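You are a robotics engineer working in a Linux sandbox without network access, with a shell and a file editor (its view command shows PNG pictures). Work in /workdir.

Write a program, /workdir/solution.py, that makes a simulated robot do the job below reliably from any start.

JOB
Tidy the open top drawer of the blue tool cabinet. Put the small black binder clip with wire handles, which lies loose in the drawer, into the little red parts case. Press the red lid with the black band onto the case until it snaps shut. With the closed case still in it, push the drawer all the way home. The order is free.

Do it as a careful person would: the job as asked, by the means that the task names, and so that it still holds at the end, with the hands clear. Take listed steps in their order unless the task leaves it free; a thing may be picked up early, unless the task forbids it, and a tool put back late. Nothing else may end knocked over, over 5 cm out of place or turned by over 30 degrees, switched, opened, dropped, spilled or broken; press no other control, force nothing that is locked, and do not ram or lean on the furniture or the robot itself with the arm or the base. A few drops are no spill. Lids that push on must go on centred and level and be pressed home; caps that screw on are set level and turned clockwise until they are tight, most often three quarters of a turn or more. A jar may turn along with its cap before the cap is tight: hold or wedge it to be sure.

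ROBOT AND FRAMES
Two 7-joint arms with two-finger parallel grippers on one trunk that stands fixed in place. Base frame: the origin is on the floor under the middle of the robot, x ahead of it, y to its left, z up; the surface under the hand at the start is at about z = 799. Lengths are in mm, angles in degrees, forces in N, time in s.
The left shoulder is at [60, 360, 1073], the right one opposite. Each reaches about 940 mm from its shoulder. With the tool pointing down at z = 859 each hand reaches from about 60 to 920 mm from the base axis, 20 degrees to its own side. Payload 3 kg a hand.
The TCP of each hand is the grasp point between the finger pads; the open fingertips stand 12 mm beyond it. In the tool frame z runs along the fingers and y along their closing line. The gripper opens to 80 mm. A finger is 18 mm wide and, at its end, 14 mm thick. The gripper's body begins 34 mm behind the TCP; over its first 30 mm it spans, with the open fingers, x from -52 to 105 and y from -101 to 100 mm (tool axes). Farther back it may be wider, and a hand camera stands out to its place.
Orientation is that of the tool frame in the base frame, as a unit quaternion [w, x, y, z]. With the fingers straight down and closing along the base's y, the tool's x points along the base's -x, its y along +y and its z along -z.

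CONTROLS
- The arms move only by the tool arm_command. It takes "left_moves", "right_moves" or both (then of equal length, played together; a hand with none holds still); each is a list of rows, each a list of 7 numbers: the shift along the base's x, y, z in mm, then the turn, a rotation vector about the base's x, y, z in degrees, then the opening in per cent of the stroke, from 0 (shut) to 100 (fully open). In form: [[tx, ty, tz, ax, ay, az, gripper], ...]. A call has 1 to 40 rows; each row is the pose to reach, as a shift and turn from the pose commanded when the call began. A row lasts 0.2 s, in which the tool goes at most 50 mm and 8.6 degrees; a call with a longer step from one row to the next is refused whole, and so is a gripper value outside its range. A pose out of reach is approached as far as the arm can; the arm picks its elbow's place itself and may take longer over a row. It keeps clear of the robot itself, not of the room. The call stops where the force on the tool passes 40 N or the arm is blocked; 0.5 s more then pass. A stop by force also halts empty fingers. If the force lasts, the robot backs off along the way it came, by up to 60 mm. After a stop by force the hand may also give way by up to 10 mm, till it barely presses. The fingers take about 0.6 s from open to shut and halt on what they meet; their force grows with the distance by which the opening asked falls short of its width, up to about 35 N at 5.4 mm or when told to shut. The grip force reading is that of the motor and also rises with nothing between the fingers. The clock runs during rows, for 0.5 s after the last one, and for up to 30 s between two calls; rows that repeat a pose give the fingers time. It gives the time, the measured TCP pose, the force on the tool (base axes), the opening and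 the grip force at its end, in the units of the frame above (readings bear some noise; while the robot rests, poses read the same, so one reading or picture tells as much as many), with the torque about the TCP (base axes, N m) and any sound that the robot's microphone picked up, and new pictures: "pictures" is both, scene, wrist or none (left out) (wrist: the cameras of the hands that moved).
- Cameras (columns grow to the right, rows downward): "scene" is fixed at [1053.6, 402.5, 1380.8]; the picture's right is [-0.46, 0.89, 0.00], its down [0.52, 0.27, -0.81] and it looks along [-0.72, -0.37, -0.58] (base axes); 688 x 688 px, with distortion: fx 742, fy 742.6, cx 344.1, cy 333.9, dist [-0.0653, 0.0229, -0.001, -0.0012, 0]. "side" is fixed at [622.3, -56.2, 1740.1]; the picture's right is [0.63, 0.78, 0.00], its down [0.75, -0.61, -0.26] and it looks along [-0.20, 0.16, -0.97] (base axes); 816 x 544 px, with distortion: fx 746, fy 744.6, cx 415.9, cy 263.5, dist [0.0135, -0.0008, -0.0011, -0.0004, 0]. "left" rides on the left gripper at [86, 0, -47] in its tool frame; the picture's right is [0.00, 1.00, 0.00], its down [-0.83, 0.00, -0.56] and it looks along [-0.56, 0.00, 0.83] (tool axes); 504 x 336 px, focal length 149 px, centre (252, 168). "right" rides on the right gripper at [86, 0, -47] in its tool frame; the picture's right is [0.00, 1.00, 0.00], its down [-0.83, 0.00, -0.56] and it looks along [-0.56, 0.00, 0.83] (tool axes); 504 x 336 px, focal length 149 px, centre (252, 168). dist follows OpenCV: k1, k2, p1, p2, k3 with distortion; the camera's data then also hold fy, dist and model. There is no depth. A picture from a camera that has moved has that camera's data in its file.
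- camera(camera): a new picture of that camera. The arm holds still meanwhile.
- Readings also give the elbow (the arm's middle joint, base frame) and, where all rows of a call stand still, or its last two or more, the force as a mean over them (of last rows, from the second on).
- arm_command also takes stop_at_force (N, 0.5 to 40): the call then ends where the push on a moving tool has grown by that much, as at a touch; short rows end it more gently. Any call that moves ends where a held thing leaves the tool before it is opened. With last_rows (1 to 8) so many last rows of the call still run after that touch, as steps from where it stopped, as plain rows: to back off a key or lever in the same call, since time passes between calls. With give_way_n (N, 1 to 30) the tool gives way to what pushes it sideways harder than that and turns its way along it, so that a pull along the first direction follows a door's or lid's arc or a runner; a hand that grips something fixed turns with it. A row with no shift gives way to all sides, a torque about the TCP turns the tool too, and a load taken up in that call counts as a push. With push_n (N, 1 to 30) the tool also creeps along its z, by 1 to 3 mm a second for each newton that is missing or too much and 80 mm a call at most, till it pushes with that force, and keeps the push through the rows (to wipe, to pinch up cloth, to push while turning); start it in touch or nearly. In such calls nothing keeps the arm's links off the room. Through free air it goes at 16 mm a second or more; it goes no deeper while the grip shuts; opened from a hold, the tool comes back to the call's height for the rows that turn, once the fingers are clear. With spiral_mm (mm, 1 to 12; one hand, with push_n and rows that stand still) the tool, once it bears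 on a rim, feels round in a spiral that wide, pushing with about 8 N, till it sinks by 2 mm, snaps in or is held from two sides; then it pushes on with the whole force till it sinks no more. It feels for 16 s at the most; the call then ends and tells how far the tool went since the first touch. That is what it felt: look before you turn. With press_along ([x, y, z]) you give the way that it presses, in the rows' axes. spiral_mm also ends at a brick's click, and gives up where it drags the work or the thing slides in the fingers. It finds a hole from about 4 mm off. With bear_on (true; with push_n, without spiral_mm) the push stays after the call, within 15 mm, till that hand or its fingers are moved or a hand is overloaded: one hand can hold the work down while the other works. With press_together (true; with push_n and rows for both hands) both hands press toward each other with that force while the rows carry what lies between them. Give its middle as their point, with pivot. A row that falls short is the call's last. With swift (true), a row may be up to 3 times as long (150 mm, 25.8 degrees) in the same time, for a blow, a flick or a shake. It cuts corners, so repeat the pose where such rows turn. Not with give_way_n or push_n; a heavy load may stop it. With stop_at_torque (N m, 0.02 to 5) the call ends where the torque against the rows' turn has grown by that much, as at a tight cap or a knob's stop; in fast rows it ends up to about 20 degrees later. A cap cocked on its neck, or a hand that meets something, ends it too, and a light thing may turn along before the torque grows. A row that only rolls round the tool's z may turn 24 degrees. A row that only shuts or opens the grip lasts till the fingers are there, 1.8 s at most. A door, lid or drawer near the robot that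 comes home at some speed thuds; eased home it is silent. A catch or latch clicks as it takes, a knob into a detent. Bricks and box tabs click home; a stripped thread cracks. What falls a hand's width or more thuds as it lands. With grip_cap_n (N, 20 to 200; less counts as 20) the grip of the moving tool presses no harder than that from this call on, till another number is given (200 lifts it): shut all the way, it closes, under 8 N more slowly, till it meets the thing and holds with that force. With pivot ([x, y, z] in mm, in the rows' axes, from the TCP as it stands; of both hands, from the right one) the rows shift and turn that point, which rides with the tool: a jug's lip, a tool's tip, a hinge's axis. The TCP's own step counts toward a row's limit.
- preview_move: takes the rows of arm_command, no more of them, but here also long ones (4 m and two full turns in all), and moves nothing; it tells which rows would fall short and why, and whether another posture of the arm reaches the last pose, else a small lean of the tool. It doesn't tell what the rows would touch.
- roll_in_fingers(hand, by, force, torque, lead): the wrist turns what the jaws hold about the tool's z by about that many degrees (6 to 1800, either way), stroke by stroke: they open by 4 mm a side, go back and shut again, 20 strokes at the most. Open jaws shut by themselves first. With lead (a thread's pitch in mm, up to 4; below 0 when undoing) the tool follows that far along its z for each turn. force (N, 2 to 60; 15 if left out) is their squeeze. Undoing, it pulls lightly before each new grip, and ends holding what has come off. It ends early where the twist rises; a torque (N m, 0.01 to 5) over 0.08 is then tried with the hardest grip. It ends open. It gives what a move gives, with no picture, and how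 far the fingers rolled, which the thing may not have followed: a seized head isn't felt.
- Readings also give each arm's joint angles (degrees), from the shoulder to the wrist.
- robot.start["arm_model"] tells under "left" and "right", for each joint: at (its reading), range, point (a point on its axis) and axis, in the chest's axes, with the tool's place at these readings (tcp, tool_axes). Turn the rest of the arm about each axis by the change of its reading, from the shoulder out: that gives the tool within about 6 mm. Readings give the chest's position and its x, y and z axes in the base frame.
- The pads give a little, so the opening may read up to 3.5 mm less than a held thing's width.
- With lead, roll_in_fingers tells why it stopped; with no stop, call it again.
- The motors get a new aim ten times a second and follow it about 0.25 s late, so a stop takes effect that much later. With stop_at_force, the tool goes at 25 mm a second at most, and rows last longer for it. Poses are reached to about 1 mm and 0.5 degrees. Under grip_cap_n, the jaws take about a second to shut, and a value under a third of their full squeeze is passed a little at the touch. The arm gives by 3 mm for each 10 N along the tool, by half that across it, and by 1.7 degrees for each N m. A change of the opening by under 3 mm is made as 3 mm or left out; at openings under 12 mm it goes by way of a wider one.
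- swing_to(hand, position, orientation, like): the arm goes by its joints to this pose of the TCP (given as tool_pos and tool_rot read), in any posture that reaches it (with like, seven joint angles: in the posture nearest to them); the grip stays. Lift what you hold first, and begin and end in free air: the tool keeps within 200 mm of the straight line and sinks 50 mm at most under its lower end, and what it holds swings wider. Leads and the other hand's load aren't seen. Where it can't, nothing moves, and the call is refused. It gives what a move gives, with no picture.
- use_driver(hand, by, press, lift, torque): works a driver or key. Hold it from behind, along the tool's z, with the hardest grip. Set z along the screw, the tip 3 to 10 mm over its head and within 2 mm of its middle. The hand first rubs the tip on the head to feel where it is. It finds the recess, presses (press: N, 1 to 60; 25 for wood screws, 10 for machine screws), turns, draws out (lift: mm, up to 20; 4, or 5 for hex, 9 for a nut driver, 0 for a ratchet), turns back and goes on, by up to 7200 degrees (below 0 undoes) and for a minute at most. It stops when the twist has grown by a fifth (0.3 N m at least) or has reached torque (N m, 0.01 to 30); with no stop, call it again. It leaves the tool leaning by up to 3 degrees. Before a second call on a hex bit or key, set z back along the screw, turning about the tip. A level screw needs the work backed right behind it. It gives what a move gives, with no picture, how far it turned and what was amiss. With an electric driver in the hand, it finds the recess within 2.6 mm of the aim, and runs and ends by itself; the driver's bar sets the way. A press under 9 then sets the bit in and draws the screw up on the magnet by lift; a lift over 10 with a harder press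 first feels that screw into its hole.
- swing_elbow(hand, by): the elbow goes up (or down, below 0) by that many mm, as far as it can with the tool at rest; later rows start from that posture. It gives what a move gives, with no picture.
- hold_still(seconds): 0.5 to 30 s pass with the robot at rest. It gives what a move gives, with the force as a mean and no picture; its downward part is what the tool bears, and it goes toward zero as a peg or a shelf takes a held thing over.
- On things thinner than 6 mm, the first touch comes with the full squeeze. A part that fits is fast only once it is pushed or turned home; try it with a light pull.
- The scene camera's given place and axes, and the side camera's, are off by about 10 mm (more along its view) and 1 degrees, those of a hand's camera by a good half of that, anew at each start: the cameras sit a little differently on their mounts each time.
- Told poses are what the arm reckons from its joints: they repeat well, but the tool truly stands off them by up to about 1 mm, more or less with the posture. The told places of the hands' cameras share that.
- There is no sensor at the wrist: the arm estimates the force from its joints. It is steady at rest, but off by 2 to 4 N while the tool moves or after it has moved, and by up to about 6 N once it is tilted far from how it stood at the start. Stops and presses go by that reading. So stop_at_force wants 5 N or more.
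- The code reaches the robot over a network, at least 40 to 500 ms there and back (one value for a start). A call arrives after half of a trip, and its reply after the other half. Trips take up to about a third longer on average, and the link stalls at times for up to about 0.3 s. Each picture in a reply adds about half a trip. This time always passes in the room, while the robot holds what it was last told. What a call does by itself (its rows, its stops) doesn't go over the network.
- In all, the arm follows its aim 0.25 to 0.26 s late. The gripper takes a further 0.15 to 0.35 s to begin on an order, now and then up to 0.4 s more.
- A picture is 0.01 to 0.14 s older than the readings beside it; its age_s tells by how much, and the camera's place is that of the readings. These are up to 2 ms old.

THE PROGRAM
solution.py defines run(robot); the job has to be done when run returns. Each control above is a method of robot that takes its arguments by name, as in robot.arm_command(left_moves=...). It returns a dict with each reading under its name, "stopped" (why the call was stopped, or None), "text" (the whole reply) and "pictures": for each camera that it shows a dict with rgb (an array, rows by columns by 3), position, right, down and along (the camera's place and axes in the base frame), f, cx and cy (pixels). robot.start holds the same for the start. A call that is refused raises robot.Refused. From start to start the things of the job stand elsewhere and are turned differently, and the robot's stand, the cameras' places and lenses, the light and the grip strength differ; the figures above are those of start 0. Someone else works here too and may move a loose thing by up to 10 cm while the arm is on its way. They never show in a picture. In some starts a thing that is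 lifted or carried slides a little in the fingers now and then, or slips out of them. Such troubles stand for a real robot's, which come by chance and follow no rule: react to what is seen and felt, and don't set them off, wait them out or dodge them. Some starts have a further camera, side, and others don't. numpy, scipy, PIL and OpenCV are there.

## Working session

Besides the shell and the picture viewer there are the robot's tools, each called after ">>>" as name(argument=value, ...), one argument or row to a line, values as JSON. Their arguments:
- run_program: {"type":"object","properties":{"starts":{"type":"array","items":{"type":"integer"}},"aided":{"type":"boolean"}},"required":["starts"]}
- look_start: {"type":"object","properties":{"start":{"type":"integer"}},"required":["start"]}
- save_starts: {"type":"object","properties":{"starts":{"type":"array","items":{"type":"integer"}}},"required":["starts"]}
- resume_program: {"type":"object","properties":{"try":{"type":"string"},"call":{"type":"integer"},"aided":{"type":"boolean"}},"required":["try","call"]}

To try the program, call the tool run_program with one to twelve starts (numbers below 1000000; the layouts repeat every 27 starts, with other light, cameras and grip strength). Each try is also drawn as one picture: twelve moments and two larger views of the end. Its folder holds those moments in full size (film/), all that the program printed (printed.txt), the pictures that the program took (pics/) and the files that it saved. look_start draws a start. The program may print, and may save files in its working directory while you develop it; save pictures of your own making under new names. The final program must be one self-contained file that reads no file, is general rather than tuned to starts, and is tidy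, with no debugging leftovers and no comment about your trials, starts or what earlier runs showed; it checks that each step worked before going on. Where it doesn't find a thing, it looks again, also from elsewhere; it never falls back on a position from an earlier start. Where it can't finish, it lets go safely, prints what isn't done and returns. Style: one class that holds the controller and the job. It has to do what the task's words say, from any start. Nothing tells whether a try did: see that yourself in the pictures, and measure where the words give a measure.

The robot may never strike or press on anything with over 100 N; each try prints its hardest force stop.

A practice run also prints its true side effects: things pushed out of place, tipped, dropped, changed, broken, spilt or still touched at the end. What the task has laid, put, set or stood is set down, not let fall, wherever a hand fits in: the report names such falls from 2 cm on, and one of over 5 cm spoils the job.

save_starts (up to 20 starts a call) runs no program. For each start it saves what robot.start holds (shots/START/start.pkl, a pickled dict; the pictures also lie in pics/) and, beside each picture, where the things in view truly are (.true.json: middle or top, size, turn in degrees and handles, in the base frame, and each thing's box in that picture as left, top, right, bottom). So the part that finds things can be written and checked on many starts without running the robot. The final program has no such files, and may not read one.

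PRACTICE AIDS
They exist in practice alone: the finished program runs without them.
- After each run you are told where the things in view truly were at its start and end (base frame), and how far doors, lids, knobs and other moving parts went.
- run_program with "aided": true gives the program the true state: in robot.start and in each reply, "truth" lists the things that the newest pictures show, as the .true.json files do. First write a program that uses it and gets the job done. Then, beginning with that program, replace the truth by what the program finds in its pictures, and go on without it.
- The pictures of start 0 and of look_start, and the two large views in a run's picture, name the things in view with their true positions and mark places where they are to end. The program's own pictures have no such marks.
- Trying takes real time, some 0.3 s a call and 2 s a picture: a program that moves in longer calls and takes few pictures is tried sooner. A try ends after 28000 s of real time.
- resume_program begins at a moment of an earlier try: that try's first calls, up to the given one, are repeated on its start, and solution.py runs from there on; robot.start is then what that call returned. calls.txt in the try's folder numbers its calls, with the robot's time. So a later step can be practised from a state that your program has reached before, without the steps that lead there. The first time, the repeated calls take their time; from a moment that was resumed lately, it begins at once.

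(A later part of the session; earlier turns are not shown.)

```bash
cd /workdir; cat > summ.py <<'E'
import json,glob,pickle,sys,numpy as np
for s in sorted(int(p.split('/')[1]) for p in glob.glob('shots/*')):
    st=pickle.load(open(f'shots/{s}/start.pkl','rb'))
    T={}
    for f in glob.glob(f'shots/{s}/pics/*.true.json'):
        for t in json.load(open(f))['things']: T[t['name']]=t
    print('==',s,list(st['pictures']), 'L',st['left_tool_pos'],'R',st['right_tool_pos'],'scene',st['pictures']['scene']['position'], st['chest position'])
    for n,t in T.items():
        print('    ',n,{k:v for k,v in t.items() if k not in('name','box','moves','tilt')})
E
python3 summ.py
```

```text
== 0 ['scene', 'right', 'left', 'side'] L [596.8, 354.2, 1136.7] R [388.8, -131.3, 1137.3] scene [1053.6  402.5 1380.8] [-0.0, 0.1, 1073.0]
     binder clip {'centre': [525.0, 198.0, 807.0], 'size': [32.0, 53.0, 17.0], 'yaw': -166.0, 'foot_top_z': [799.0, 816.0]}
     red fuse case {'centre': [736.0, 120.0, 819.0], 'size': [90.0, 50.0, 40.0], 'yaw': -170.0, 'foot_top_z': [799.0, 839.0]}
     top tool cabinet drawer {'centre': [531.0, 105.0, 841.0], 'handles': [[423.0, 214.0, 912.0]], 'axis': [-0.71, 0.71, 0.0], 'now': 330.0, 'shut_open': [0.0, 375.0]}
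     lab oven heat dial {'centre': [558.0, -148.0, 1032.0], 'handles': [[559.0, -149.0, 1032.0]], 'axis': [0.71, -0.71, 0.0], 'pivot': [566.0, -156.0, 1032.0], 'now': 0.0, 'shut_open': [0.0, 270.0]}
     lab oven door {'centre': [681.0, -49.0, 1315.0], 'handles': [[491.0, -145.0, 1315.0]], 'axis': [0.0, 0.0, -1.0], 'pivot': [851.0, 122.0, 1250.0], 'now': 0.0, 'shut_open': [0.0, 110.0]}
     fuse case lid {'centre': [445.0, -21.0, 806.0], 'size': [92.0, 52.0, 14.0], 'yaw': 45.0, 'foot_top_z': [799.0, 812.0]}
== 1 ['scene', 'right', 'left', 'side'] L [645.6, 267.5, 1120.9] R [377.4, -161.2, 1189.9] scene [1025.6  382.4 1396.2] [0.1, -0.0, 1072.9]
     binder clip {'centre': [626.0, 161.0, 807.0], 'size': [32.0, 53.0, 17.0], 'yaw': 132.0, 'foot_top_z': [799.0, 816.0]}
     red fuse case {'centre': [537.0, -120.0, 819.0], 'size': [90.0, 50.0, 40.0], 'yaw': -138.0, 'foot_top_z': [799.0, 839.0]}
     top tool cabinet drawer {'centre': [531.0, 35.0, 841.0], 'handles': [[423.0, 143.0, 912.0]], 'axis': [-0.71, 0.71, 0.0], 'now': 330.0, 'shut_open': [0.0, 375.0]}
     lab oven heat dial {'centre': [558.0, -218.0, 1032.0], 'handles': [[559.0, -219.0, 1032.0]], 'axis': [0.71, -0.71, 0.0], 'pivot': [566.0, -226.0, 1032.0], 'now': -0.0, 'shut_open': [0.0, 270.0]}
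     lab oven door {'centre': [681.0, -120.0, 1315.0], 'handles': [[491.0, -216.0, 1315.0]], 'axis': [0.0, 0.0, -1.0], 'pivot': [851.0, 52.0, 1250.0], 'now': 0.0, 'shut_open': [0.0, 110.0]}
     fuse case lid {'centre': [445.0, -92.0, 806.0], 'size': [92.0, 52.0, 14.0], 'yaw': 45.0, 'foot_top_z': [799.0, 812.0]}
== 2 ['scene', 'right', 'left', 'side'] L [459.5, 155.6, 1183.4] R [502.7, -278.2, 1175.1] scene [ 200.4 -537.3 1501.1] [-0.1, 0.1, 1073.1]
     binder clip {'centre': [448.0, -38.0, 807.0], 'size': [32.0, 53.0, 17.0], 'yaw': -40.0, 'foot_top_z': [799.0, 816.0]}
     red fuse case {'centre': [605.0, 55.0, 819.0], 'size': [90.0, 50.0, 40.0], 'yaw': 124.0, 'foot_top_z': [799.0, 839.0]}
     top tool cabinet drawer {'centre': [451.0, -100.0, 841.0], 'handles': [[298.0, -100.0, 912.0]], 'axis': [-1.0, 0.0, 0.0], 'now': 330.0, 'shut_open': [0.0, 375.0]}
     lab oven heat dial {'centre': [649.0, -260.0, 1032.0], 'handles': [[650.0, -260.0, 1032.0]], 'axis': [1.0, 0.0, 0.0], 'pivot': [660.0, -260.0, 1032.0], 'now': 0.0, 'shut_open': [0.0, 270.0]}
     lab oven door {'centre': [666.0, -103.0, 1315.0], 'handles': [[600.0, -305.0, 1315.0]], 'axis': [0.0, 0.0, -1.0], 'pivot': [665.0, 138.0, 1250.0], 'now': 0.0, 'shut_open': [0.0, 110.0]}
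     fuse case lid {'centre': [480.0, -250.0, 806.0], 'size': [92.0, 52.0, 14.0], 'yaw': 90.0, 'foot_top_z': [799.0, 812.0]}
== 3 ['scene', 'right', 'left', 'side'] L [566.2, 283.1, 1088.3] R [501.7, -114.6, 1087.4] scene [ 236.9  667.8 1383.3] [-0.1, 0.1, 1072.8]
     binder clip {'centre': [451.0, 55.0, 807.0], 'size': [32.0, 53.0, 17.0], 'yaw': -51.0, 'foot_top_z': [799.0, 816.0]}
     red fuse case {'centre': [529.0, 86.0, 819.0], 'size': [90.0, 50.0, 40.0], 'yaw': 90.0, 'foot_top_z': [799.0, 839.0]}
     top tool cabinet drawer {'centre': [501.0, 50.0, 841.0], 'handles': [[348.0, 50.0, 912.0]], 'axis': [-1.0, 0.0, 0.0], 'now': 330.0, 'shut_open': [0.0, 375.0]}
     lab oven heat dial {'centre': [699.0, -110.0, 1032.0], 'handles': [[700.0, -110.0, 1032.0]], 'axis': [1.0, 0.0, 0.0], 'pivot': [710.0, -110.0, 1032.0], 'now': -0.0, 'shut_open': [0.0, 270.0]}
     fuse case lid {'centre': [530.0, -100.0, 806.0], 'size': [92.0, 52.0, 14.0], 'yaw': 90.0, 'foot_top_z': [799.0, 812.0]}
     lab oven door {'centre': [716.0, 47.0, 1315.0], 'handles': [[650.0, -155.0, 1315.0]], 'axis': [0.0, 0.0, -1.0], 'pivot': [715.0, 288.0, 1250.0], 'now': 0.0, 'shut_open': [0.0, 110.0]}
== 4 ['scene', 'right', 'left', 'side'] L [465.1, 139.4, 1087.2] R [539.2, -293.6, 1167.0] scene [ 105.6 -612.6 1484.1] [0.0, -0.0, 1073.1]
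     binder clip {'centre': [367.0, 166.0, 807.0], 'size': [32.0, 53.0, 17.0], 'yaw': 21.0, 'foot_top_z': [799.0, 816.0]}
     red fuse case {'centre': [536.0, -74.0, 819.0], 'size': [90.0, 50.0, 40.0], 'yaw': -10.0, 'foot_top_z': [799.0, 839.0]}
     top tool cabinet drawer {'centre': [401.0, 50.0, 841.0], 'handles': [[248.0, 50.0, 912.0]], 'axis': [-1.0, 0.0, 0.0], 'now': 330.0, 'shut_open': [0.0, 375.0]}
     lab oven heat dial {'centre': [599.0, -110.0, 1032.0], 'handles': [[600.0, -110.0, 1032.0]], 'axis': [1.0, 0.0, 0.0], 'pivot': [610.0, -110.0, 1032.0], 'now': -0.0, 'shut_open': [0.0, 270.0]}
     lab oven door {'centre': [616.0, 47.0, 1315.0], 'handles': [[550.0, -155.0, 1315.0]], 'axis': [0.0, 0.0, -1.0], 'pivot': [615.0, 288.0, 1250.0], 'now': 0.0, 'shut_open': [0.0, 110.0]}
     fuse case lid {'centre': [430.0, -100.0, 806.0], 'size': [92.0, 52.0, 14.0], 'yaw': 90.0, 'foot_top_z': [799.0, 812.0]}
== 5 ['scene', 'right', 'left', 'side'] L [558.8, 244.3, 1133.1] R [632.9, -272.5, 1088.0] scene [ 250.6  966.9 1533.5] [-0.2, -0.1, 1073.0]
     binder clip {'centre': [437.0, 177.0, 807.0], 'size': [32.0, 53.0, 17.0], 'yaw': -160.0, 'foot_top_z': [799.0, 816.0]}
     red fuse case {'centre': [643.0, -163.0, 819.0], 'size': [90.0, 50.0, 40.0], 'yaw': -108.0, 'foot_top_z': [799.0, 839.0]}
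     top tool cabinet drawer {'centre': [501.0, 50.0, 841.0], 'handles': [[348.0, 50.0, 912.0]], 'axis': [-1.0, 0.0, 0.0], 'now': 330.0, 'shut_open': [0.0, 375.0]}
     lab oven heat dial {'centre': [699.0, -110.0, 1032.0], 'handles': [[700.0, -110.0, 1032.0]], 'axis': [1.0, 0.0, 0.0], 'pivot': [710.0, -110.0, 1032.0], 'now': -0.0, 'shut_open': [0.0, 270.0]}
     lab oven door {'centre': [716.0, 47.0, 1315.0], 'handles': [[650.0, -155.0, 1315.0]], 'axis': [0.0, 0.0, -1.0], 'pivot': [715.0, 288.0, 1250.0], 'now': 0.0, 'shut_open': [0.0, 110.0]}
     fuse case lid {'centre': [530.0, -100.0, 806.0], 'size': [92.0, 52.0, 14.0], 'yaw': 90.0, 'foot_top_z': [799.0, 812.0]}
== 6 ['scene', 'right', 'left', 'side'] L [437.7, 210.3, 1147.7] R [535.8, -208.8, 1157.1] scene [ 832.1 -424.8 1458.4] [-0.0, -0.0, 1073.0]
     binder clip {'centre': [593.0, 95.0, 807.0], 'size': [32.0, 53.0, 17.0], 'yaw': -133.0, 'foot_top_z': [799.0, 816.0]}
     red fuse case {'centre': [471.0, 88.0, 819.0], 'size': [90.0, 50.0, 40.0], 'yaw': 35.0, 'foot_top_z': [799.0, 839.0]}
     top tool cabinet drawer {'centre': [531.0, 36.0, 841.0], 'handles': [[423.0, -72.0, 912.0]], 'axis': [-0.71, -0.71, 0.0], 'now': 330.0, 'shut_open': [0.0, 375.0]}
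     lab oven door {'centre': [686.0, 186.0, 1315.0], 'handles': [[781.0, -4.0, 1315.0]], 'axis': [0.0, 0.0, -1.0], 'pivot': [514.0, 356.0, 1250.0], 'now': 0.0, 'shut_open': [0.0, 110.0]}
     lab oven heat dial {'centre': [784.0, 63.0, 1032.0], 'handles': [[785.0, 64.0, 1032.0]], 'axis': [0.71, 0.71, 0.0], 'pivot': [792.0, 71.0, 1032.0], 'now': -0.0, 'shut_open': [0.0, 270.0]}
     fuse case lid {'centre': [658.0, -50.0, 806.0], 'size': [92.0, 52.0, 14.0], 'yaw': 135.0, 'foot_top_z': [799.0, 812.0]}
== 7 ['scene', 'right', 'left', 'side'] L [481.1, 252.2, 1167.0] R [603.6, -97.6, 1144.3] scene [1013.4 -164.8 1548.8] [0.0, -0.1, 1072.9]
     binder clip {'centre': [368.0, 100.0, 807.0], 'size': [32.0, 53.0, 17.0], 'yaw': 89.0, 'foot_top_z': [799.0, 816.0]}
     red fuse case {'centre': [544.0, 211.0, 819.0], 'size': [90.0, 50.0, 40.0], 'yaw': 105.0, 'foot_top_z': [799.0, 839.0]}
     top tool cabinet drawer {'centre': [602.0, -35.0, 841.0], 'handles': [[494.0, -143.0, 912.0]], 'axis': [-0.71, -0.71, 0.0], 'now': 330.0, 'shut_open': [0.0, 375.0]}
     lab oven heat dial {'centre': [855.0, -8.0, 1032.0], 'handles': [[856.0, -7.0, 1032.0]], 'axis': [0.71, 0.71, 0.0], 'pivot': [863.0, 0.0, 1032.0], 'now': -0.0, 'shut_open': [0.0, 270.0]}
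     lab oven door {'centre': [756.0, 115.0, 1315.0], 'handles': [[852.0, -74.0, 1315.0]], 'axis': [0.0, 0.0, -1.0], 'pivot': [585.0, 285.0, 1250.0], 'now': 0.0, 'shut_open': [0.0, 110.0]}
     fuse case lid {'centre': [728.0, -120.0, 806.0], 'size': [92.0, 52.0, 14.0], 'yaw': 135.0, 'foot_top_z': [799.0, 812.0]}
== 8 ['scene', 'right', 'left', 'side'] L [488.6, 274.1, 1135.9] R [578.3, -225.7, 1120.5] scene [ 748.5  416.4 1591.2] [0.1, 0.0, 1073.0]
     binder clip {'centre': [657.0, 65.0, 807.0], 'size': [32.0, 53.0, 17.0], 'yaw': 111.0, 'foot_top_z': [799.0, 816.0]}
     red fuse case {'centre': [548.0, 142.0, 819.0], 'size': [90.0, 50.0, 40.0], 'yaw': -147.0, 'foot_top_z': [799.0, 839.0]}
     top tool cabinet drawer {'centre': [551.0, -100.0, 841.0], 'handles': [[398.0, -100.0, 912.0]], 'axis': [-1.0, 0.0, 0.0], 'now': 330.0, 'shut_open': [0.0, 375.0]}
     lab oven heat dial {'centre': [749.0, -260.0, 1032.0], 'handles': [[750.0, -260.0, 1032.0]], 'axis': [1.0, 0.0, 0.0], 'pivot': [760.0, -260.0, 1032.0], 'now': -0.0, 'shut_open': [0.0, 270.0]}
     lab oven door {'centre': [766.0, -103.0, 1315.0], 'handles': [[700.0, -305.0, 1315.0]], 'axis': [0.0, 0.0, -1.0], 'pivot': [765.0, 138.0, 1250.0], 'now': 0.0, 'shut_open': [0.0, 110.0]}
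     fuse case lid {'centre': [580.0, -250.0, 806.0], 'size': [92.0, 52.0, 14.0], 'yaw': 90.0, 'foot_top_z': [799.0, 812.0]}
== 9 ['scene', 'right', 'left', 'side'] L [564.3, 411.1, 1113.6] R [406.3, -59.8, 1149.3] scene [ 951.8  432.8 1536.5] [0.0, 0.0, 1072.9]
     binder clip {'centre': [716.0, 92.0, 807.0], 'size': [32.0, 53.0, 17.0], 'yaw': 170.0, 'foot_top_z': [799.0, 816.0]}
     red fuse case {'centre': [665.0, 291.0, 819.0], 'size': [90.0, 50.0, 40.0], 'yaw': -84.0, 'foot_top_z': [799.0, 839.0]}
     top tool cabinet drawer {'centre': [531.0, 105.0, 841.0], 'handles': [[423.0, 213.0, 912.0]], 'axis': [-0.71, 0.71, 0.0], 'now': 330.0, 'shut_open': [0.0, 375.0]}
     lab oven heat dial {'centre': [558.0, -148.0, 1032.0], 'handles': [[559.0, -149.0, 1032.0]], 'axis': [0.71, -0.71, 0.0], 'pivot': [566.0, -156.0, 1032.0], 'now': -0.0, 'shut_open': [0.0, 270.0]}
     lab oven door {'centre': [681.0, -49.0, 1315.0], 'handles': [[491.0, -145.0, 1315.0]], 'axis': [0.0, 0.0, -1.0], 'pivot': [851.0, 122.0, 1250.0], 'now': 0.0, 'shut_open': [0.0, 110.0]}
     fuse case lid {'centre': [445.0, -21.0, 806.0], 'size': [92.0, 52.0, 14.0], 'yaw': 45.0, 'foot_top_z': [799.0, 812.0]}
== 10 ['scene', 'right', 'left', 'side'] L [466.5, 134.2, 1102.1] R [439.1, -206.0, 1136.7] scene [ 606.9  531.4 1414.7] [0.0, -0.1, 1073.0]
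     binder clip {'centre': [563.0, 136.0, 807.0], 'size': [32.0, 53.0, 17.0], 'yaw': -147.0, 'foot_top_z': [799.0, 816.0]}
     red fuse case {'centre': [517.0, -62.0, 819.0], 'size': [90.0, 50.0, 40.0], 'yaw': -129.0, 'foot_top_z': [799.0, 839.0]}
     top tool cabinet drawer {'centre': [401.0, -50.0, 841.0], 'handles': [[248.0, -50.0, 912.0]], 'axis': [-1.0, 0.0, 0.0], 'now': 330.0, 'shut_open': [0.0, 375.0]}
     lab oven heat dial {'centre': [599.0, -210.0, 1032.0], 'handles': [[600.0, -210.0, 1032.0]], 'axis': [1.0, 0.0, 0.0], 'pivot': [610.0, -210.0, 1032.0], 'now': -0.0, 'shut_open': [0.0, 270.0]}
     lab oven door {'centre': [616.0, -53.0, 1315.0], 'handles': [[550.0, -255.0, 1315.0]], 'axis': [0.0, 0.0, -1.0], 'pivot': [615.0, 188.0, 1250.0], 'now': 0.0, 'shut_open': [0.0, 110.0]}
     fuse case lid {'centre': [430.0, -200.0, 806.0], 'size': [92.0, 52.0, 14.0], 'yaw': 90.0, 'foot_top_z': [799.0, 812.0]}
== 11 ['scene', 'right', 'left', 'side'] L [463.0, 237.3, 1136.8] R [456.1, -165.1, 1129.8] scene [1365.4  464.9 1619.8] [-0.1, -0.0, 1073.1]
     binder clip {'centre': [806.0, 110.0, 807.0], 'size': [32.0, 53.0, 17.0], 'yaw': 128.0, 'foot_top_z': [799.0, 816.0]}
     red fuse case {'centre': [686.0, 35.0, 819.0], 'size': [90.0, 50.0, 40.0], 'yaw': -48.0, 'foot_top_z': [799.0, 839.0]}
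     top tool cabinet drawer {'centre': [602.0, 35.0, 841.0], 'handles': [[494.0, 143.0, 912.0]], 'axis': [-0.71, 0.71, 0.0], 'now': 330.0, 'shut_open': [0.0, 375.0]}
     lab oven heat dial {'centre': [629.0, -219.0, 1032.0], 'handles': [[629.0, -219.0, 1032.0]], 'axis': [0.71, -0.71, 0.0], 'pivot': [636.0, -226.0, 1032.0], 'now': -0.0, 'shut_open': [0.0, 270.0]}
     fuse case lid {'centre': [516.0, -92.0, 806.0], 'size': [92.0, 52.0, 14.0], 'yaw': 45.0, 'foot_top_z': [799.0, 812.0]}
     lab oven door {'centre': [752.0, -120.0, 1315.0], 'handles': [[562.0, -216.0, 1315.0]], 'axis': [0.0, 0.0, -1.0], 'pivot': [921.0, 51.0, 1250.0], 'now': 0.0, 'shut_open': [0.0, 110.0]}
== 12 ['scene', 'right', 'left', 'side'] L [525.0, 323.0, 1181.1] R [470.5, -118.7, 1110.6] scene [ 988.6  496.3 1384.7] [0.1, 0.1, 1073.0]
     binder clip {'centre': [558.0, 136.0, 807.0], 'size': [32.0, 53.0, 17.0], 'yaw': -43.0, 'foot_top_z': [799.0, 816.0]}
     red fuse case {'centre': [654.0, 45.0, 819.0], 'size': [90.0, 50.0, 40.0], 'yaw': -15.0, 'foot_top_z': [799.0, 839.0]}
     top tool cabinet drawer {'centre': [566.0, 70.0, 841.0], 'handles': [[458.0, 178.0, 912.0]], 'axis': [-0.71, 0.71, 0.0], 'now': 330.0, 'shut_open': [0.0, 375.0]}
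     lab oven heat dial {'centre': [593.0, -183.0, 1032.0], 'handles': [[594.0, -184.0, 1032.0]], 'axis': [0.71, -0.71, 0.0], 'pivot': [601.0, -191.0, 1032.0], 'now': 0.0, 'shut_open': [0.0, 270.0]}
     fuse case lid {'centre': [481.0, -57.0, 806.0], 'size': [92.0, 52.0, 14.0], 'yaw': 45.0, 'foot_top_z': [799.0, 812.0]}
     lab oven door {'centre': [716.0, -85.0, 1315.0], 'handles': [[527.0, -180.0, 1315.0]], 'axis': [0.0, 0.0, -1.0], 'pivot': [886.0, 87.0, 1250.0], 'now': 0.0, 'shut_open': [0.0, 110.0]}
== 13 ['scene', 'right', 'left', 'side'] L [468.3, 218.7, 1094.9] R [649.3, -251.9, 1131.9] scene [ 387.8 -642.4 1359.5] [-0.0, 0.1, 1073.0]
     binder clip {'centre': [542.0, 114.0, 807.0], 'size': [32.0, 53.0, 17.0], 'yaw': -177.0, 'foot_top_z': [799.0, 816.0]}
     red fuse case {'centre': [702.0, 125.0, 819.0], 'size': [90.0, 50.0, 40.0], 'yaw': 5.0, 'foot_top_z': [799.0, 839.0]}
     top tool cabinet drawer {'centre': [551.0, 0.0, 841.0], 'handles': [[398.0, 0.0, 912.0]], 'axis': [-1.0, 0.0, 0.0], 'now': 330.0, 'shut_open': [0.0, 375.0]}
     lab oven heat dial {'centre': [749.0, -160.0, 1032.0], 'handles': [[750.0, -160.0, 1032.0]], 'axis': [1.0, 0.0, 0.0], 'pivot': [760.0, -160.0, 1032.0], 'now': -0.0, 'shut_open': [0.0, 270.0]}
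     lab oven door {'centre': [766.0, -3.0, 1315.0], 'handles': [[700.0, -205.0, 1315.0]], 'axis': [0.0, 0.0, -1.0], 'pivot': [765.0, 238.0, 1250.0], 'now': 0.0, 'shut_open': [0.0, 110.0]}
     fuse case lid {'centre': [580.0, -150.0, 806.0], 'size': [92.0, 52.0, 14.0], 'yaw': 90.0, 'foot_top_z': [799.0, 812.0]}
== 14 ['scene', 'right', 'left', 'side'] L [528.3, 189.6, 1096.1] R [455.6, -168.4, 1132.9] scene [1039.   301.3 1483.4] [-0.2, -0.1, 1073.2]
     binder clip {'centre': [805.0, 58.0, 807.0], 'size': [32.0, 53.0, 17.0], 'yaw': -69.0, 'foot_top_z': [799.0, 816.0]}
     red fuse case {'centre': [671.0, 35.0, 819.0], 'size': [90.0, 50.0, 40.0], 'yaw': 10.0, 'foot_top_z': [799.0, 839.0]}
     top tool cabinet drawer {'centre': [602.0, 35.0, 841.0], 'handles': [[494.0, 143.0, 912.0]], 'axis': [-0.71, 0.71, 0.0], 'now': 330.0, 'shut_open': [0.0, 375.0]}
     lab oven heat dial {'centre': [629.0, -219.0, 1032.0], 'handles': [[629.0, -219.0, 1032.0]], 'axis': [0.71, -0.71, 0.0], 'pivot': [636.0, -226.0, 1032.0], 'now': 0.0, 'shut_open': [0.0, 270.0]}
     fuse case lid {'centre': [516.0, -92.0, 806.0], 'size': [92.0, 52.0, 14.0], 'yaw': 45.0, 'foot_top_z': [799.0, 812.0]}
     lab oven door {'centre': [752.0, -120.0, 1315.0], 'handles': [[562.0, -216.0, 1315.0]], 'axis': [0.0, 0.0, -1.0], 'pivot': [921.0, 51.0, 1250.0], 'now': 0.0, 'shut_open': [0.0, 110.0]}
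== 15 ['scene', 'right', 'left', 'side'] L [465.7, 298.7, 1119.3] R [402.5, -80.5, 1151.1] scene [1040.6  393.3 1436. ] [0.0, 0.2, 1073.0]
     binder clip {'centre': [759.0, 157.0, 807.0], 'size': [32.0, 53.0, 17.0], 'yaw': -100.0, 'foot_top_z': [799.0, 816.0]}
     red fuse case {'centre': [442.0, 74.0, 819.0], 'size': [90.0, 50.0, 40.0], 'yaw': 88.0, 'foot_top_z': [799.0, 839.0]}
     top tool cabinet drawer {'centre': [496.0, 70.0, 841.0], 'handles': [[388.0, 178.0, 912.0]], 'axis': [-0.71, 0.71, 0.0], 'now': 330.0, 'shut_open': [0.0, 375.0]}
     lab oven heat dial {'centre': [523.0, -183.0, 1032.0], 'handles': [[523.0, -184.0, 1032.0]], 'axis': [0.71, -0.71, 0.0], 'pivot': [530.0, -191.0, 1032.0], 'now': 0.0, 'shut_open': [0.0, 270.0]}
     lab oven door {'centre': [646.0, -85.0, 1315.0], 'handles': [[456.0, -180.0, 1315.0]], 'axis': [0.0, 0.0, -1.0], 'pivot': [815.0, 87.0, 1250.0], 'now': 0.0, 'shut_open': [0.0, 110.0]}
     fuse case lid {'centre': [410.0, -57.0, 806.0], 'size': [92.0, 52.0, 14.0], 'yaw': 45.0, 'foot_top_z': [799.0, 812.0]}
== 16 ['scene', 'right', 'left', 'side'] L [550.4, 176.3, 1137.0] R [432.6, -219.1, 1193.0] scene [1060.1  204.3 1366.8] [-0.2, -0.2, 1072.9]
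     binder clip {'centre': [550.0, 21.0, 807.0], 'size': [32.0, 53.0, 17.0], 'yaw': 69.0, 'foot_top_z': [799.0, 816.0]}
     red fuse case {'centre': [707.0, -81.0, 819.0], 'size': [90.0, 50.0, 40.0], 'yaw': -44.0, 'foot_top_z': [799.0, 839.0]}
     top tool cabinet drawer {'centre': [602.0, 35.0, 841.0], 'handles': [[494.0, 143.0, 912.0]], 'axis': [-0.71, 0.71, 0.0], 'now': 330.0, 'shut_open': [0.0, 375.0]}
     lab oven heat dial {'centre': [629.0, -219.0, 1032.0], 'handles': [[629.0, -219.0, 1032.0]], 'axis': [0.71, -0.71, 0.0], 'pivot': [636.0, -226.0, 1032.0], 'now': -0.0, 'shut_open': [0.0, 270.0]}
     lab oven door {'centre': [752.0, -120.0, 1315.0], 'handles': [[562.0, -216.0, 1315.0]], 'axis': [0.0, 0.0, -1.0], 'pivot': [921.0, 51.0, 1250.0], 'now': 0.0, 'shut_open': [0.0, 110.0]}
     fuse case lid {'centre': [516.0, -92.0, 806.0], 'size': [92.0, 52.0, 14.0], 'yaw': 45.0, 'foot_top_z': [799.0, 812.0]}
== 17 ['scene', 'right', 'left', 'side'] L [552.6, 248.4, 1091.8] R [495.2, -242.6, 1129.6] scene [1043.4  212.3 1444.7] [-0.0, 0.1, 1073.0]
     binder clip {'centre': [566.0, 32.0, 807.0], 'size': [32.0, 53.0, 17.0], 'yaw': 157.0, 'foot_top_z': [799.0, 816.0]}
     red fuse case {'centre': [688.0, -101.0, 819.0], 'size': [90.0, 50.0, 40.0], 'yaw': 28.0, 'foot_top_z': [799.0, 839.0]}
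     top tool cabinet drawer {'centre': [602.0, 35.0, 841.0], 'handles': [[494.0, 143.0, 912.0]], 'axis': [-0.71, 0.71, 0.0], 'now': 330.0, 'shut_open': [0.0, 375.0]}
     lab oven heat dial {'centre': [629.0, -219.0, 1032.0], 'handles': [[629.0, -219.0, 1032.0]], 'axis': [0.71, -0.71, 0.0], 'pivot': [636.0, -226.0, 1032.0], 'now': -0.0, 'shut_open': [0.0, 270.0]}
     lab oven door {'centre': [752.0, -120.0, 1315.0], 'handles': [[562.0, -216.0, 1315.0]], 'axis': [0.0, 0.0, -1.0], 'pivot': [921.0, 51.0, 1250.0], 'now': 0.0, 'shut_open': [0.0, 110.0]}
     fuse case lid {'centre': [516.0, -92.0, 806.0], 'size': [92.0, 52.0, 14.0], 'yaw': 45.0, 'foot_top_z': [799.0, 812.0]}
== 18 ['scene', 'right', 'left', 'side'] L [610.6, 311.5, 1095.0] R [453.0, -173.0, 1181.1] scene [ 499.5  737.1 1367. ] [-0.1, -0.2, 1073.0]
     binder clip {'centre': [515.0, -78.0, 807.0], 'size': [32.0, 53.0, 17.0], 'yaw': -172.0, 'foot_top_z': [799.0, 816.0]}
     red fuse case {'centre': [465.0, 130.0, 819.0], 'size': [90.0, 50.0, 40.0], 'yaw': -31.0, 'foot_top_z': [799.0, 839.0]}
     top tool cabinet drawer {'centre': [401.0, -50.0, 841.0], 'handles': [[248.0, -50.0, 912.0]], 'axis': [-1.0, 0.0, 0.0], 'now': 330.0, 'shut_open': [0.0, 375.0]}
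     lab oven heat dial {'centre': [599.0, -210.0, 1032.0], 'handles': [[600.0, -210.0, 1032.0]], 'axis': [1.0, 0.0, 0.0], 'pivot': [610.0, -210.0, 1032.0], 'now': 0.0, 'shut_open': [0.0, 270.0]}
     lab oven door {'centre': [616.0, -53.0, 1315.0], 'handles': [[550.0, -255.0, 1315.0]], 'axis': [0.0, 0.0, -1.0], 'pivot': [615.0, 188.0, 1250.0], 'now': 0.0, 'shut_open': [0.0, 110.0]}
     fuse case lid {'centre': [430.0, -200.0, 806.0], 'size': [92.0, 52.0, 14.0], 'yaw': 90.0, 'foot_top_z': [799.0, 812.0]}
== 19 ['scene', 'right', 'left', 'side'] L [641.2, 214.5, 1178.1] R [446.5, -189.8, 1177.3] scene [1062.   265.4 1423.2] [-0.1, 0.2, 1072.8]
     binder clip {'centre': [472.0, 9.0, 807.0], 'size': [32.0, 53.0, 17.0], 'yaw': 131.0, 'foot_top_z': [799.0, 816.0]}
     red fuse case {'centre': [697.0, -9.0, 819.0], 'size': [90.0, 50.0, 40.0], 'yaw': 122.0, 'foot_top_z': [799.0, 839.0]}
     top tool cabinet drawer {'centre': [566.0, -1.0, 841.0], 'handles': [[458.0, 107.0, 912.0]], 'axis': [-0.71, 0.71, 0.0], 'now': 330.0, 'shut_open': [0.0, 375.0]}
     lab oven heat dial {'centre': [593.0, -254.0, 1032.0], 'handles': [[594.0, -255.0, 1032.0]], 'axis': [0.71, -0.71, 0.0], 'pivot': [601.0, -262.0, 1032.0], 'now': -0.0, 'shut_open': [0.0, 270.0]}
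     lab oven door {'centre': [716.0, -156.0, 1315.0], 'handles': [[527.0, -251.0, 1315.0]], 'axis': [0.0, 0.0, -1.0], 'pivot': [886.0, 16.0, 1250.0], 'now': 0.0, 'shut_open': [0.0, 110.0]}
     fuse case lid {'centre': [481.0, -127.0, 806.0], 'size': [92.0, 52.0, 14.0], 'yaw': 45.0, 'foot_top_z': [799.0, 812.0]}
```

```bash
cd /workdir; mkdir -p viz; cat > mont.py <<'E'
import sys,pickle,numpy as np,cv2
def mont(ims,cols,w=None):
    if w: ims=[cv2.resize(i,(w,int(i.shape[0]*w/i.shape[1])),interpolation=cv2.INTER_AREA if w<i.shape[1] else cv2.INTER_CUBIC) for i in ims]
    H=max(i.shape[0] for i in ims);W=max(i.shape[1] for i in ims)
    R=(len(ims)+cols-1)//cols
    o=np.zeros((R*H,cols*W,3),np.uint8)
    for k,i in enumerate(ims):
        o[k//cols*H:k//cols*H+i.shape[0],k%cols*W:k%cols*W+i.shape[1]]=i
    return o
def lab(i,t):
    i=np.ascontiguousarray(i).copy(); cv2.putText(i,str(t),(5,22),0,0.7,(255,255,0),2); return i
def save(n,i): cv2.imwrite(n,i[...,::-1])
if __name__=='__main__':
  for cam,w in(('scene',400),('side',400),('left',400),('right',400)):
    ims=[lab(pickle.load(open(f'shots/{s}/start.pkl','rb'))['pictures'][cam]['rgb'],s) for s in range(20)]
    print(cam,set(i.shape for i in ims))
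    save(f'viz/m_{cam}.png',mont(ims,5,w))
E
python3 mont.py
```

```text
scene {(688, 688, 3)}
side {(544, 816, 3)}
left {(336, 504, 3)}
right {(336, 504, 3)}
```

View /workdir/viz/m_scene.png

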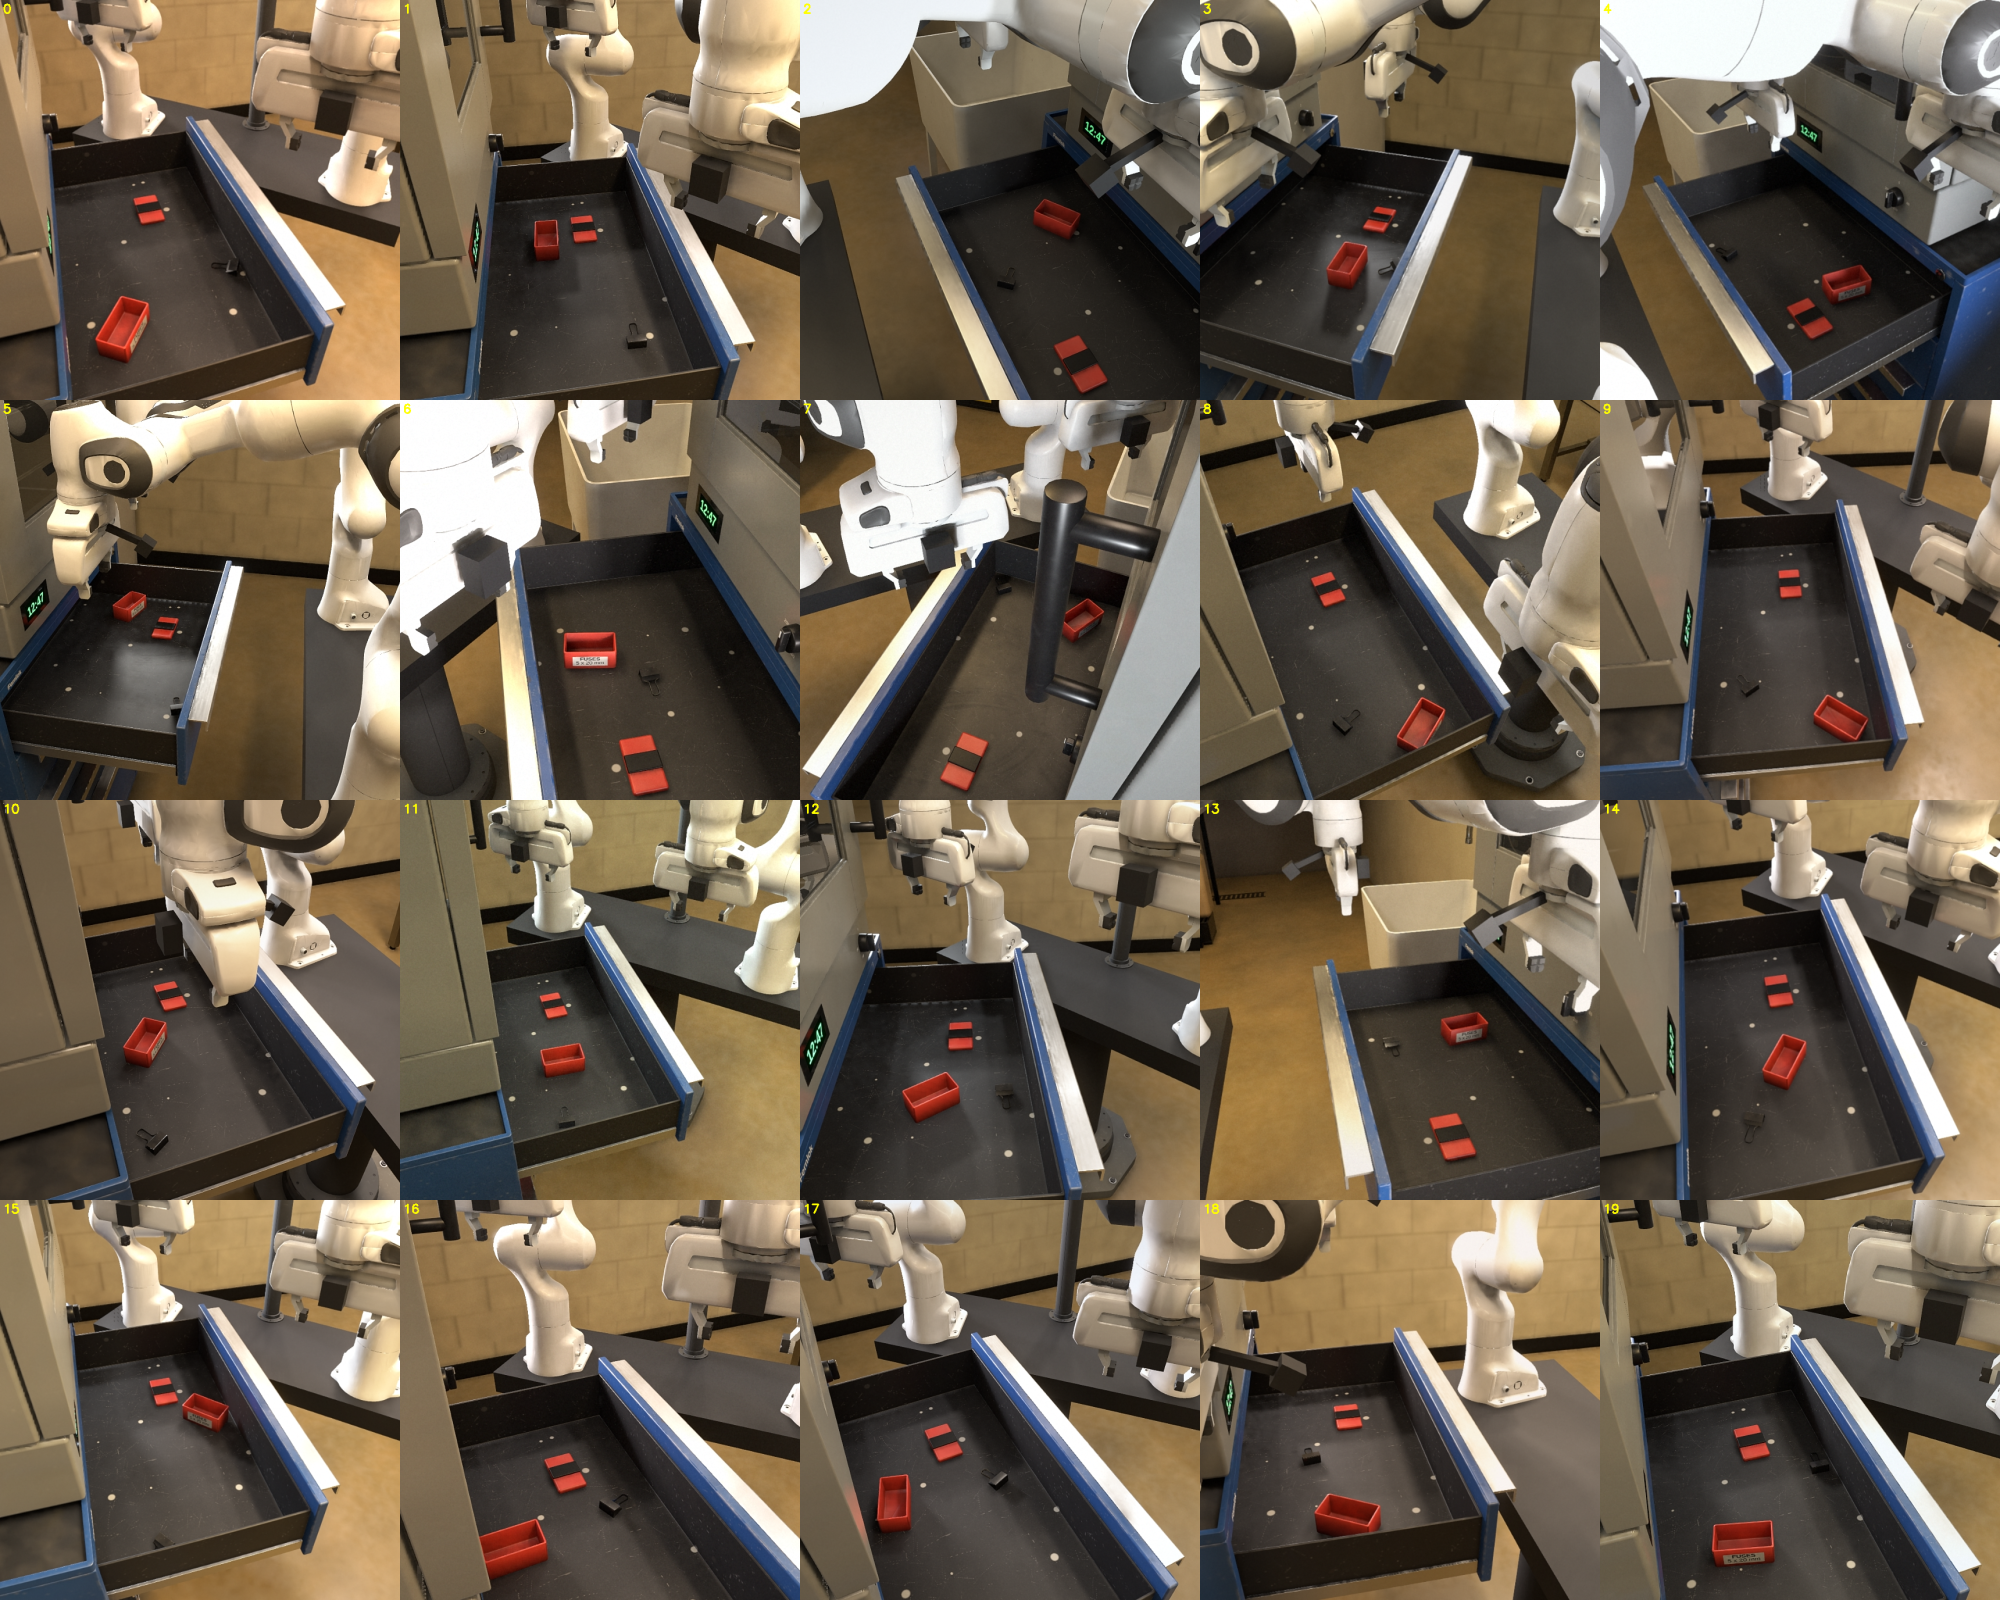

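View /workdir/viz/m_side.png

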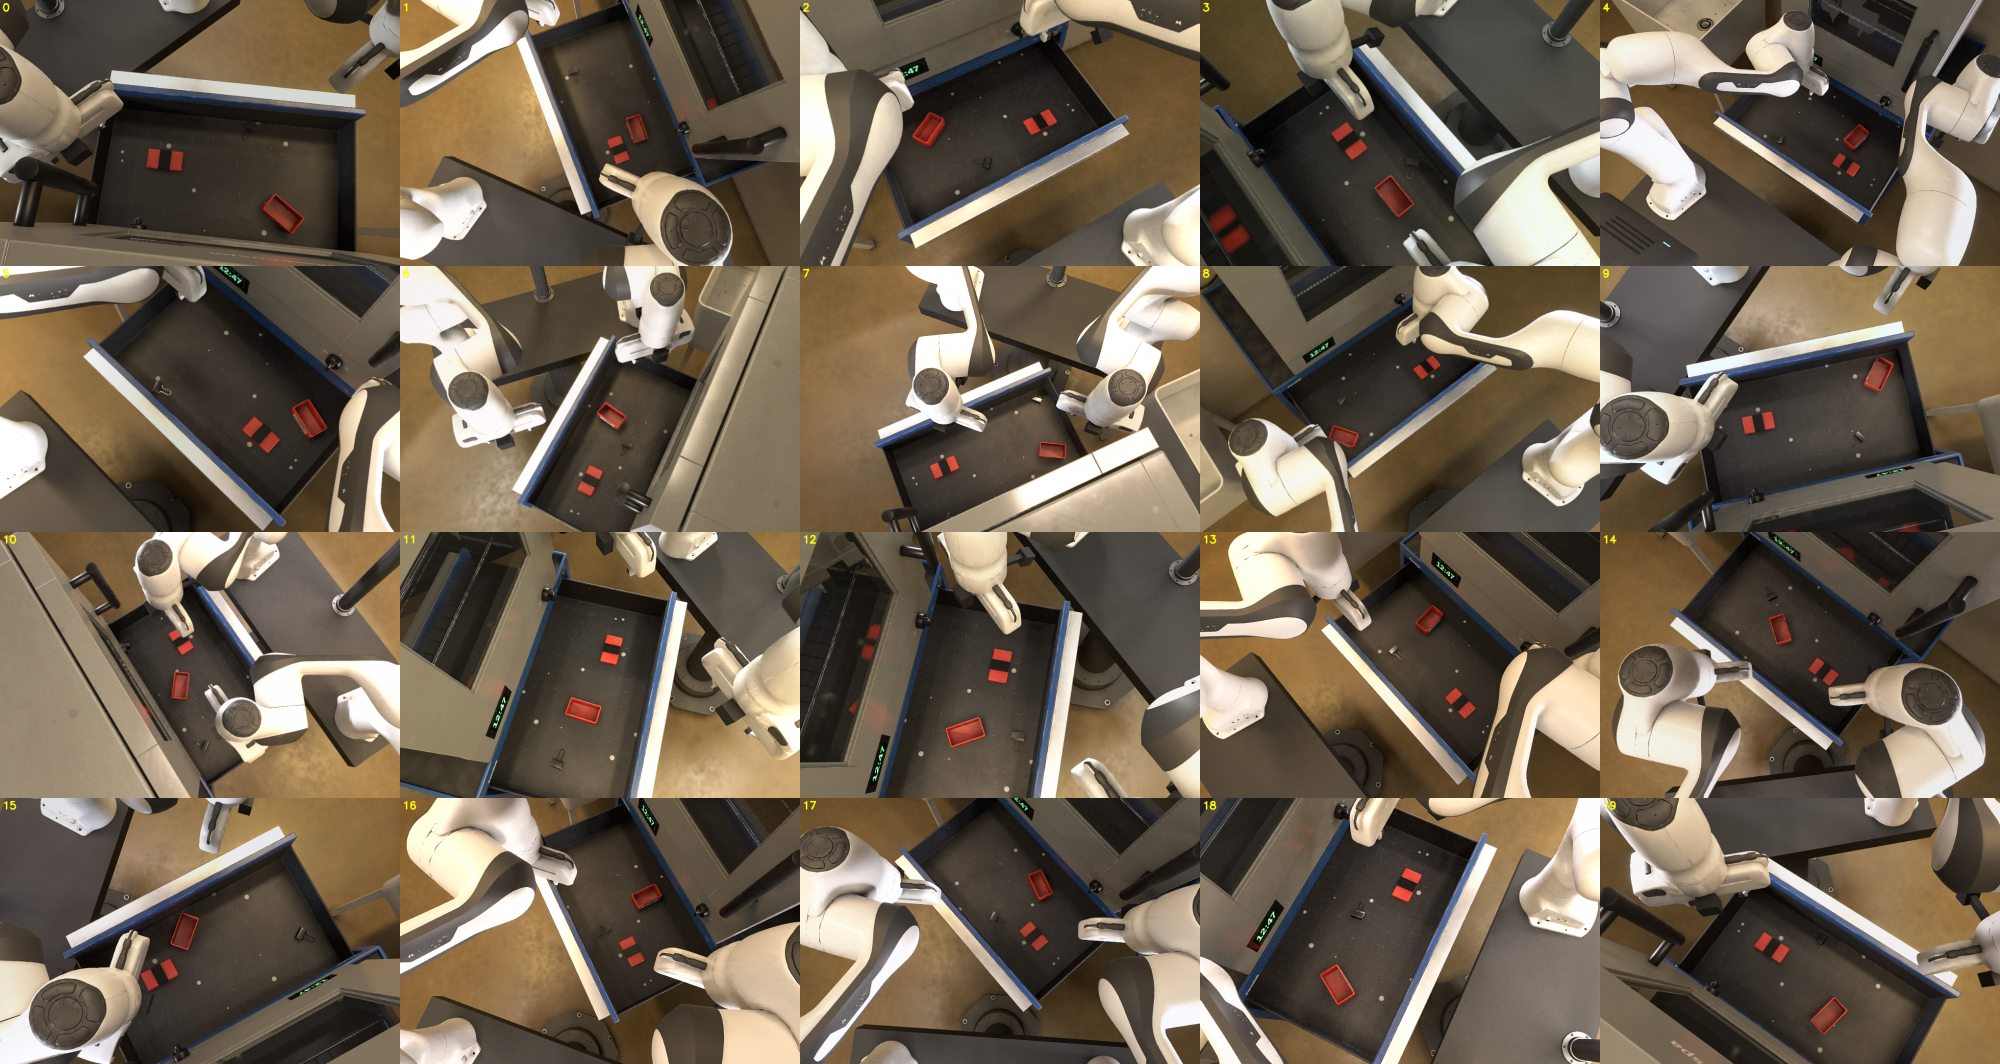

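```bash
cd /workdir; cat > t1.py <<'E'
from mont import *
import json,glob
ims=[]
for s in range(20):
    st=pickle.load(open(f'shots/{s}/start.pkl','rb'))
    T={t['name']:t for t in json.load(open(f'shots/{s}/pics/000_scene.true.json'))['things']}
    b=T['binder clip'].get('box')
    im=st['pictures']['scene']['rgb']
    cx,cy=(b[0]+b[2])//2,(b[1]+b[3])//2
    c=cv2.getRectSubPix(im,(90,90),(float(cx),float(cy)))
    c=(255*(c/255.)**0.6).astype(np.uint8)
    ims.append(lab(cv2.resize(c,None,fx=3.5,fy=3.5,interpolation=cv2.INTER_CUBIC),s))
save('viz/a.png',mont(ims,5))
for s in range(20):
    T={}
    for f in glob.glob(f'shots/{s}/pics/*.true.json'):
        for t in json.load(open(f))['things']: T[t['name']]=t
    d=T['top tool cabinet drawer']; u=-np.array(d['axis'][:2]);u/=np.linalg.norm(u); v=np.array([-u[1],u[0]]); yaw=np.degrees(np.arctan2(u[1],u[0]))
    o=np.array(d['centre'][:2])
    print(s,o,round(yaw),*[(n[-4:],np.round([(np.array(T[n]['centre'][:2])-o)@u,(np.array(T[n]['centre'][:2])-o)@v]).tolist(),round((T[n]['yaw']-yaw+180)%360-180)) for n in('binder clip','red fuse case','fuse case lid')])
E
python3 t1.py
```

```text
0 [531. 105.] -45 ('clip', [-70.0, 62.0], -121) ('case', [134.0, 156.0], -125) (' lid', [28.0, -150.0], 90)
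1 [531.  35.] -45 ('clip', [-22.0, 156.0], 177) ('case', [114.0, -105.0], -93) (' lid', [29.0, -151.0], 90)
2 [ 451. -100.] 0 ('clip', [-3.0, 62.0], -40) ('case', [154.0, 155.0], 124) (' lid', [29.0, -150.0], 90)
3 [501.  50.] 0 ('clip', [-50.0, 5.0], -51) ('case', [28.0, 36.0], 90) (' lid', [29.0, -150.0], 90)
4 [401.  50.] 0 ('clip', [-34.0, 116.0], 21) ('case', [135.0, -124.0], -10) (' lid', [29.0, -150.0], 90)
5 [501.  50.] 0 ('clip', [-64.0, 127.0], -160) ('case', [142.0, -213.0], -108) (' lid', [29.0, -150.0], 90)
6 [531.  36.] 45 ('clip', [86.0, -2.0], -178) ('case', [-6.0, 79.0], -10) (' lid', [29.0, -151.0], 90)
7 [602. -35.] 45 ('clip', [-70.0, 261.0], 44) ('case', [133.0, 215.0], 60) (' lid', [29.0, -149.0], 90)
8 [ 551. -100.] 0 ('clip', [106.0, 165.0], 111) ('case', [-3.0, 242.0], -147) (' lid', [29.0, -150.0], 90)
9 [531. 105.] -45 ('clip', [140.0, 122.0], -145) ('case', [-37.0, 226.0], -39) (' lid', [28.0, -150.0], 90)
10 [401. -50.] 0 ('clip', [162.0, 186.0], -147) ('case', [116.0, -12.0], -129) (' lid', [29.0, -150.0], 90)
11 [602.  35.] -45 ('clip', [91.0, 197.0], 173) ('case', [59.0, 59.0], -3) (' lid', [29.0, -151.0], 90)
12 [566.  70.] -45 ('clip', [-52.0, 41.0], 2) ('case', [80.0, 45.0], 30) (' lid', [30.0, -150.0], 90)
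13 [551.   0.] 0 ('clip', [-9.0, 114.0], -177) ('case', [151.0, 125.0], 5) (' lid', [29.0, -150.0], 90)
14 [602.  35.] -45 ('clip', [127.0, 160.0], -24) ('case', [49.0, 49.0], 55) (' lid', [29.0, -151.0], 90)
15 [496.  70.] -45 ('clip', [124.0, 247.0], -55) ('case', [-41.0, -35.0], 133) (' lid', [29.0, -151.0], 90)
16 [602.  35.] -45 ('clip', [-27.0, -47.0], 114) ('case', [156.0, -8.0], 1) (' lid', [29.0, -151.0], 90)
17 [602.  35.] -45 ('clip', [-23.0, -28.0], -158) ('case', [157.0, -35.0], 73) (' lid', [29.0, -151.0], 90)
18 [401. -50.] 0 ('clip', [114.0, -28.0], -172) ('case', [64.0, 180.0], -31) (' lid', [29.0, -150.0], 90)
19 [566.  -1.] -45 ('clip', [-74.0, -59.0], 176) ('case', [98.0, 87.0], 167) (' lid', [29.0, -149.0], 90)
```

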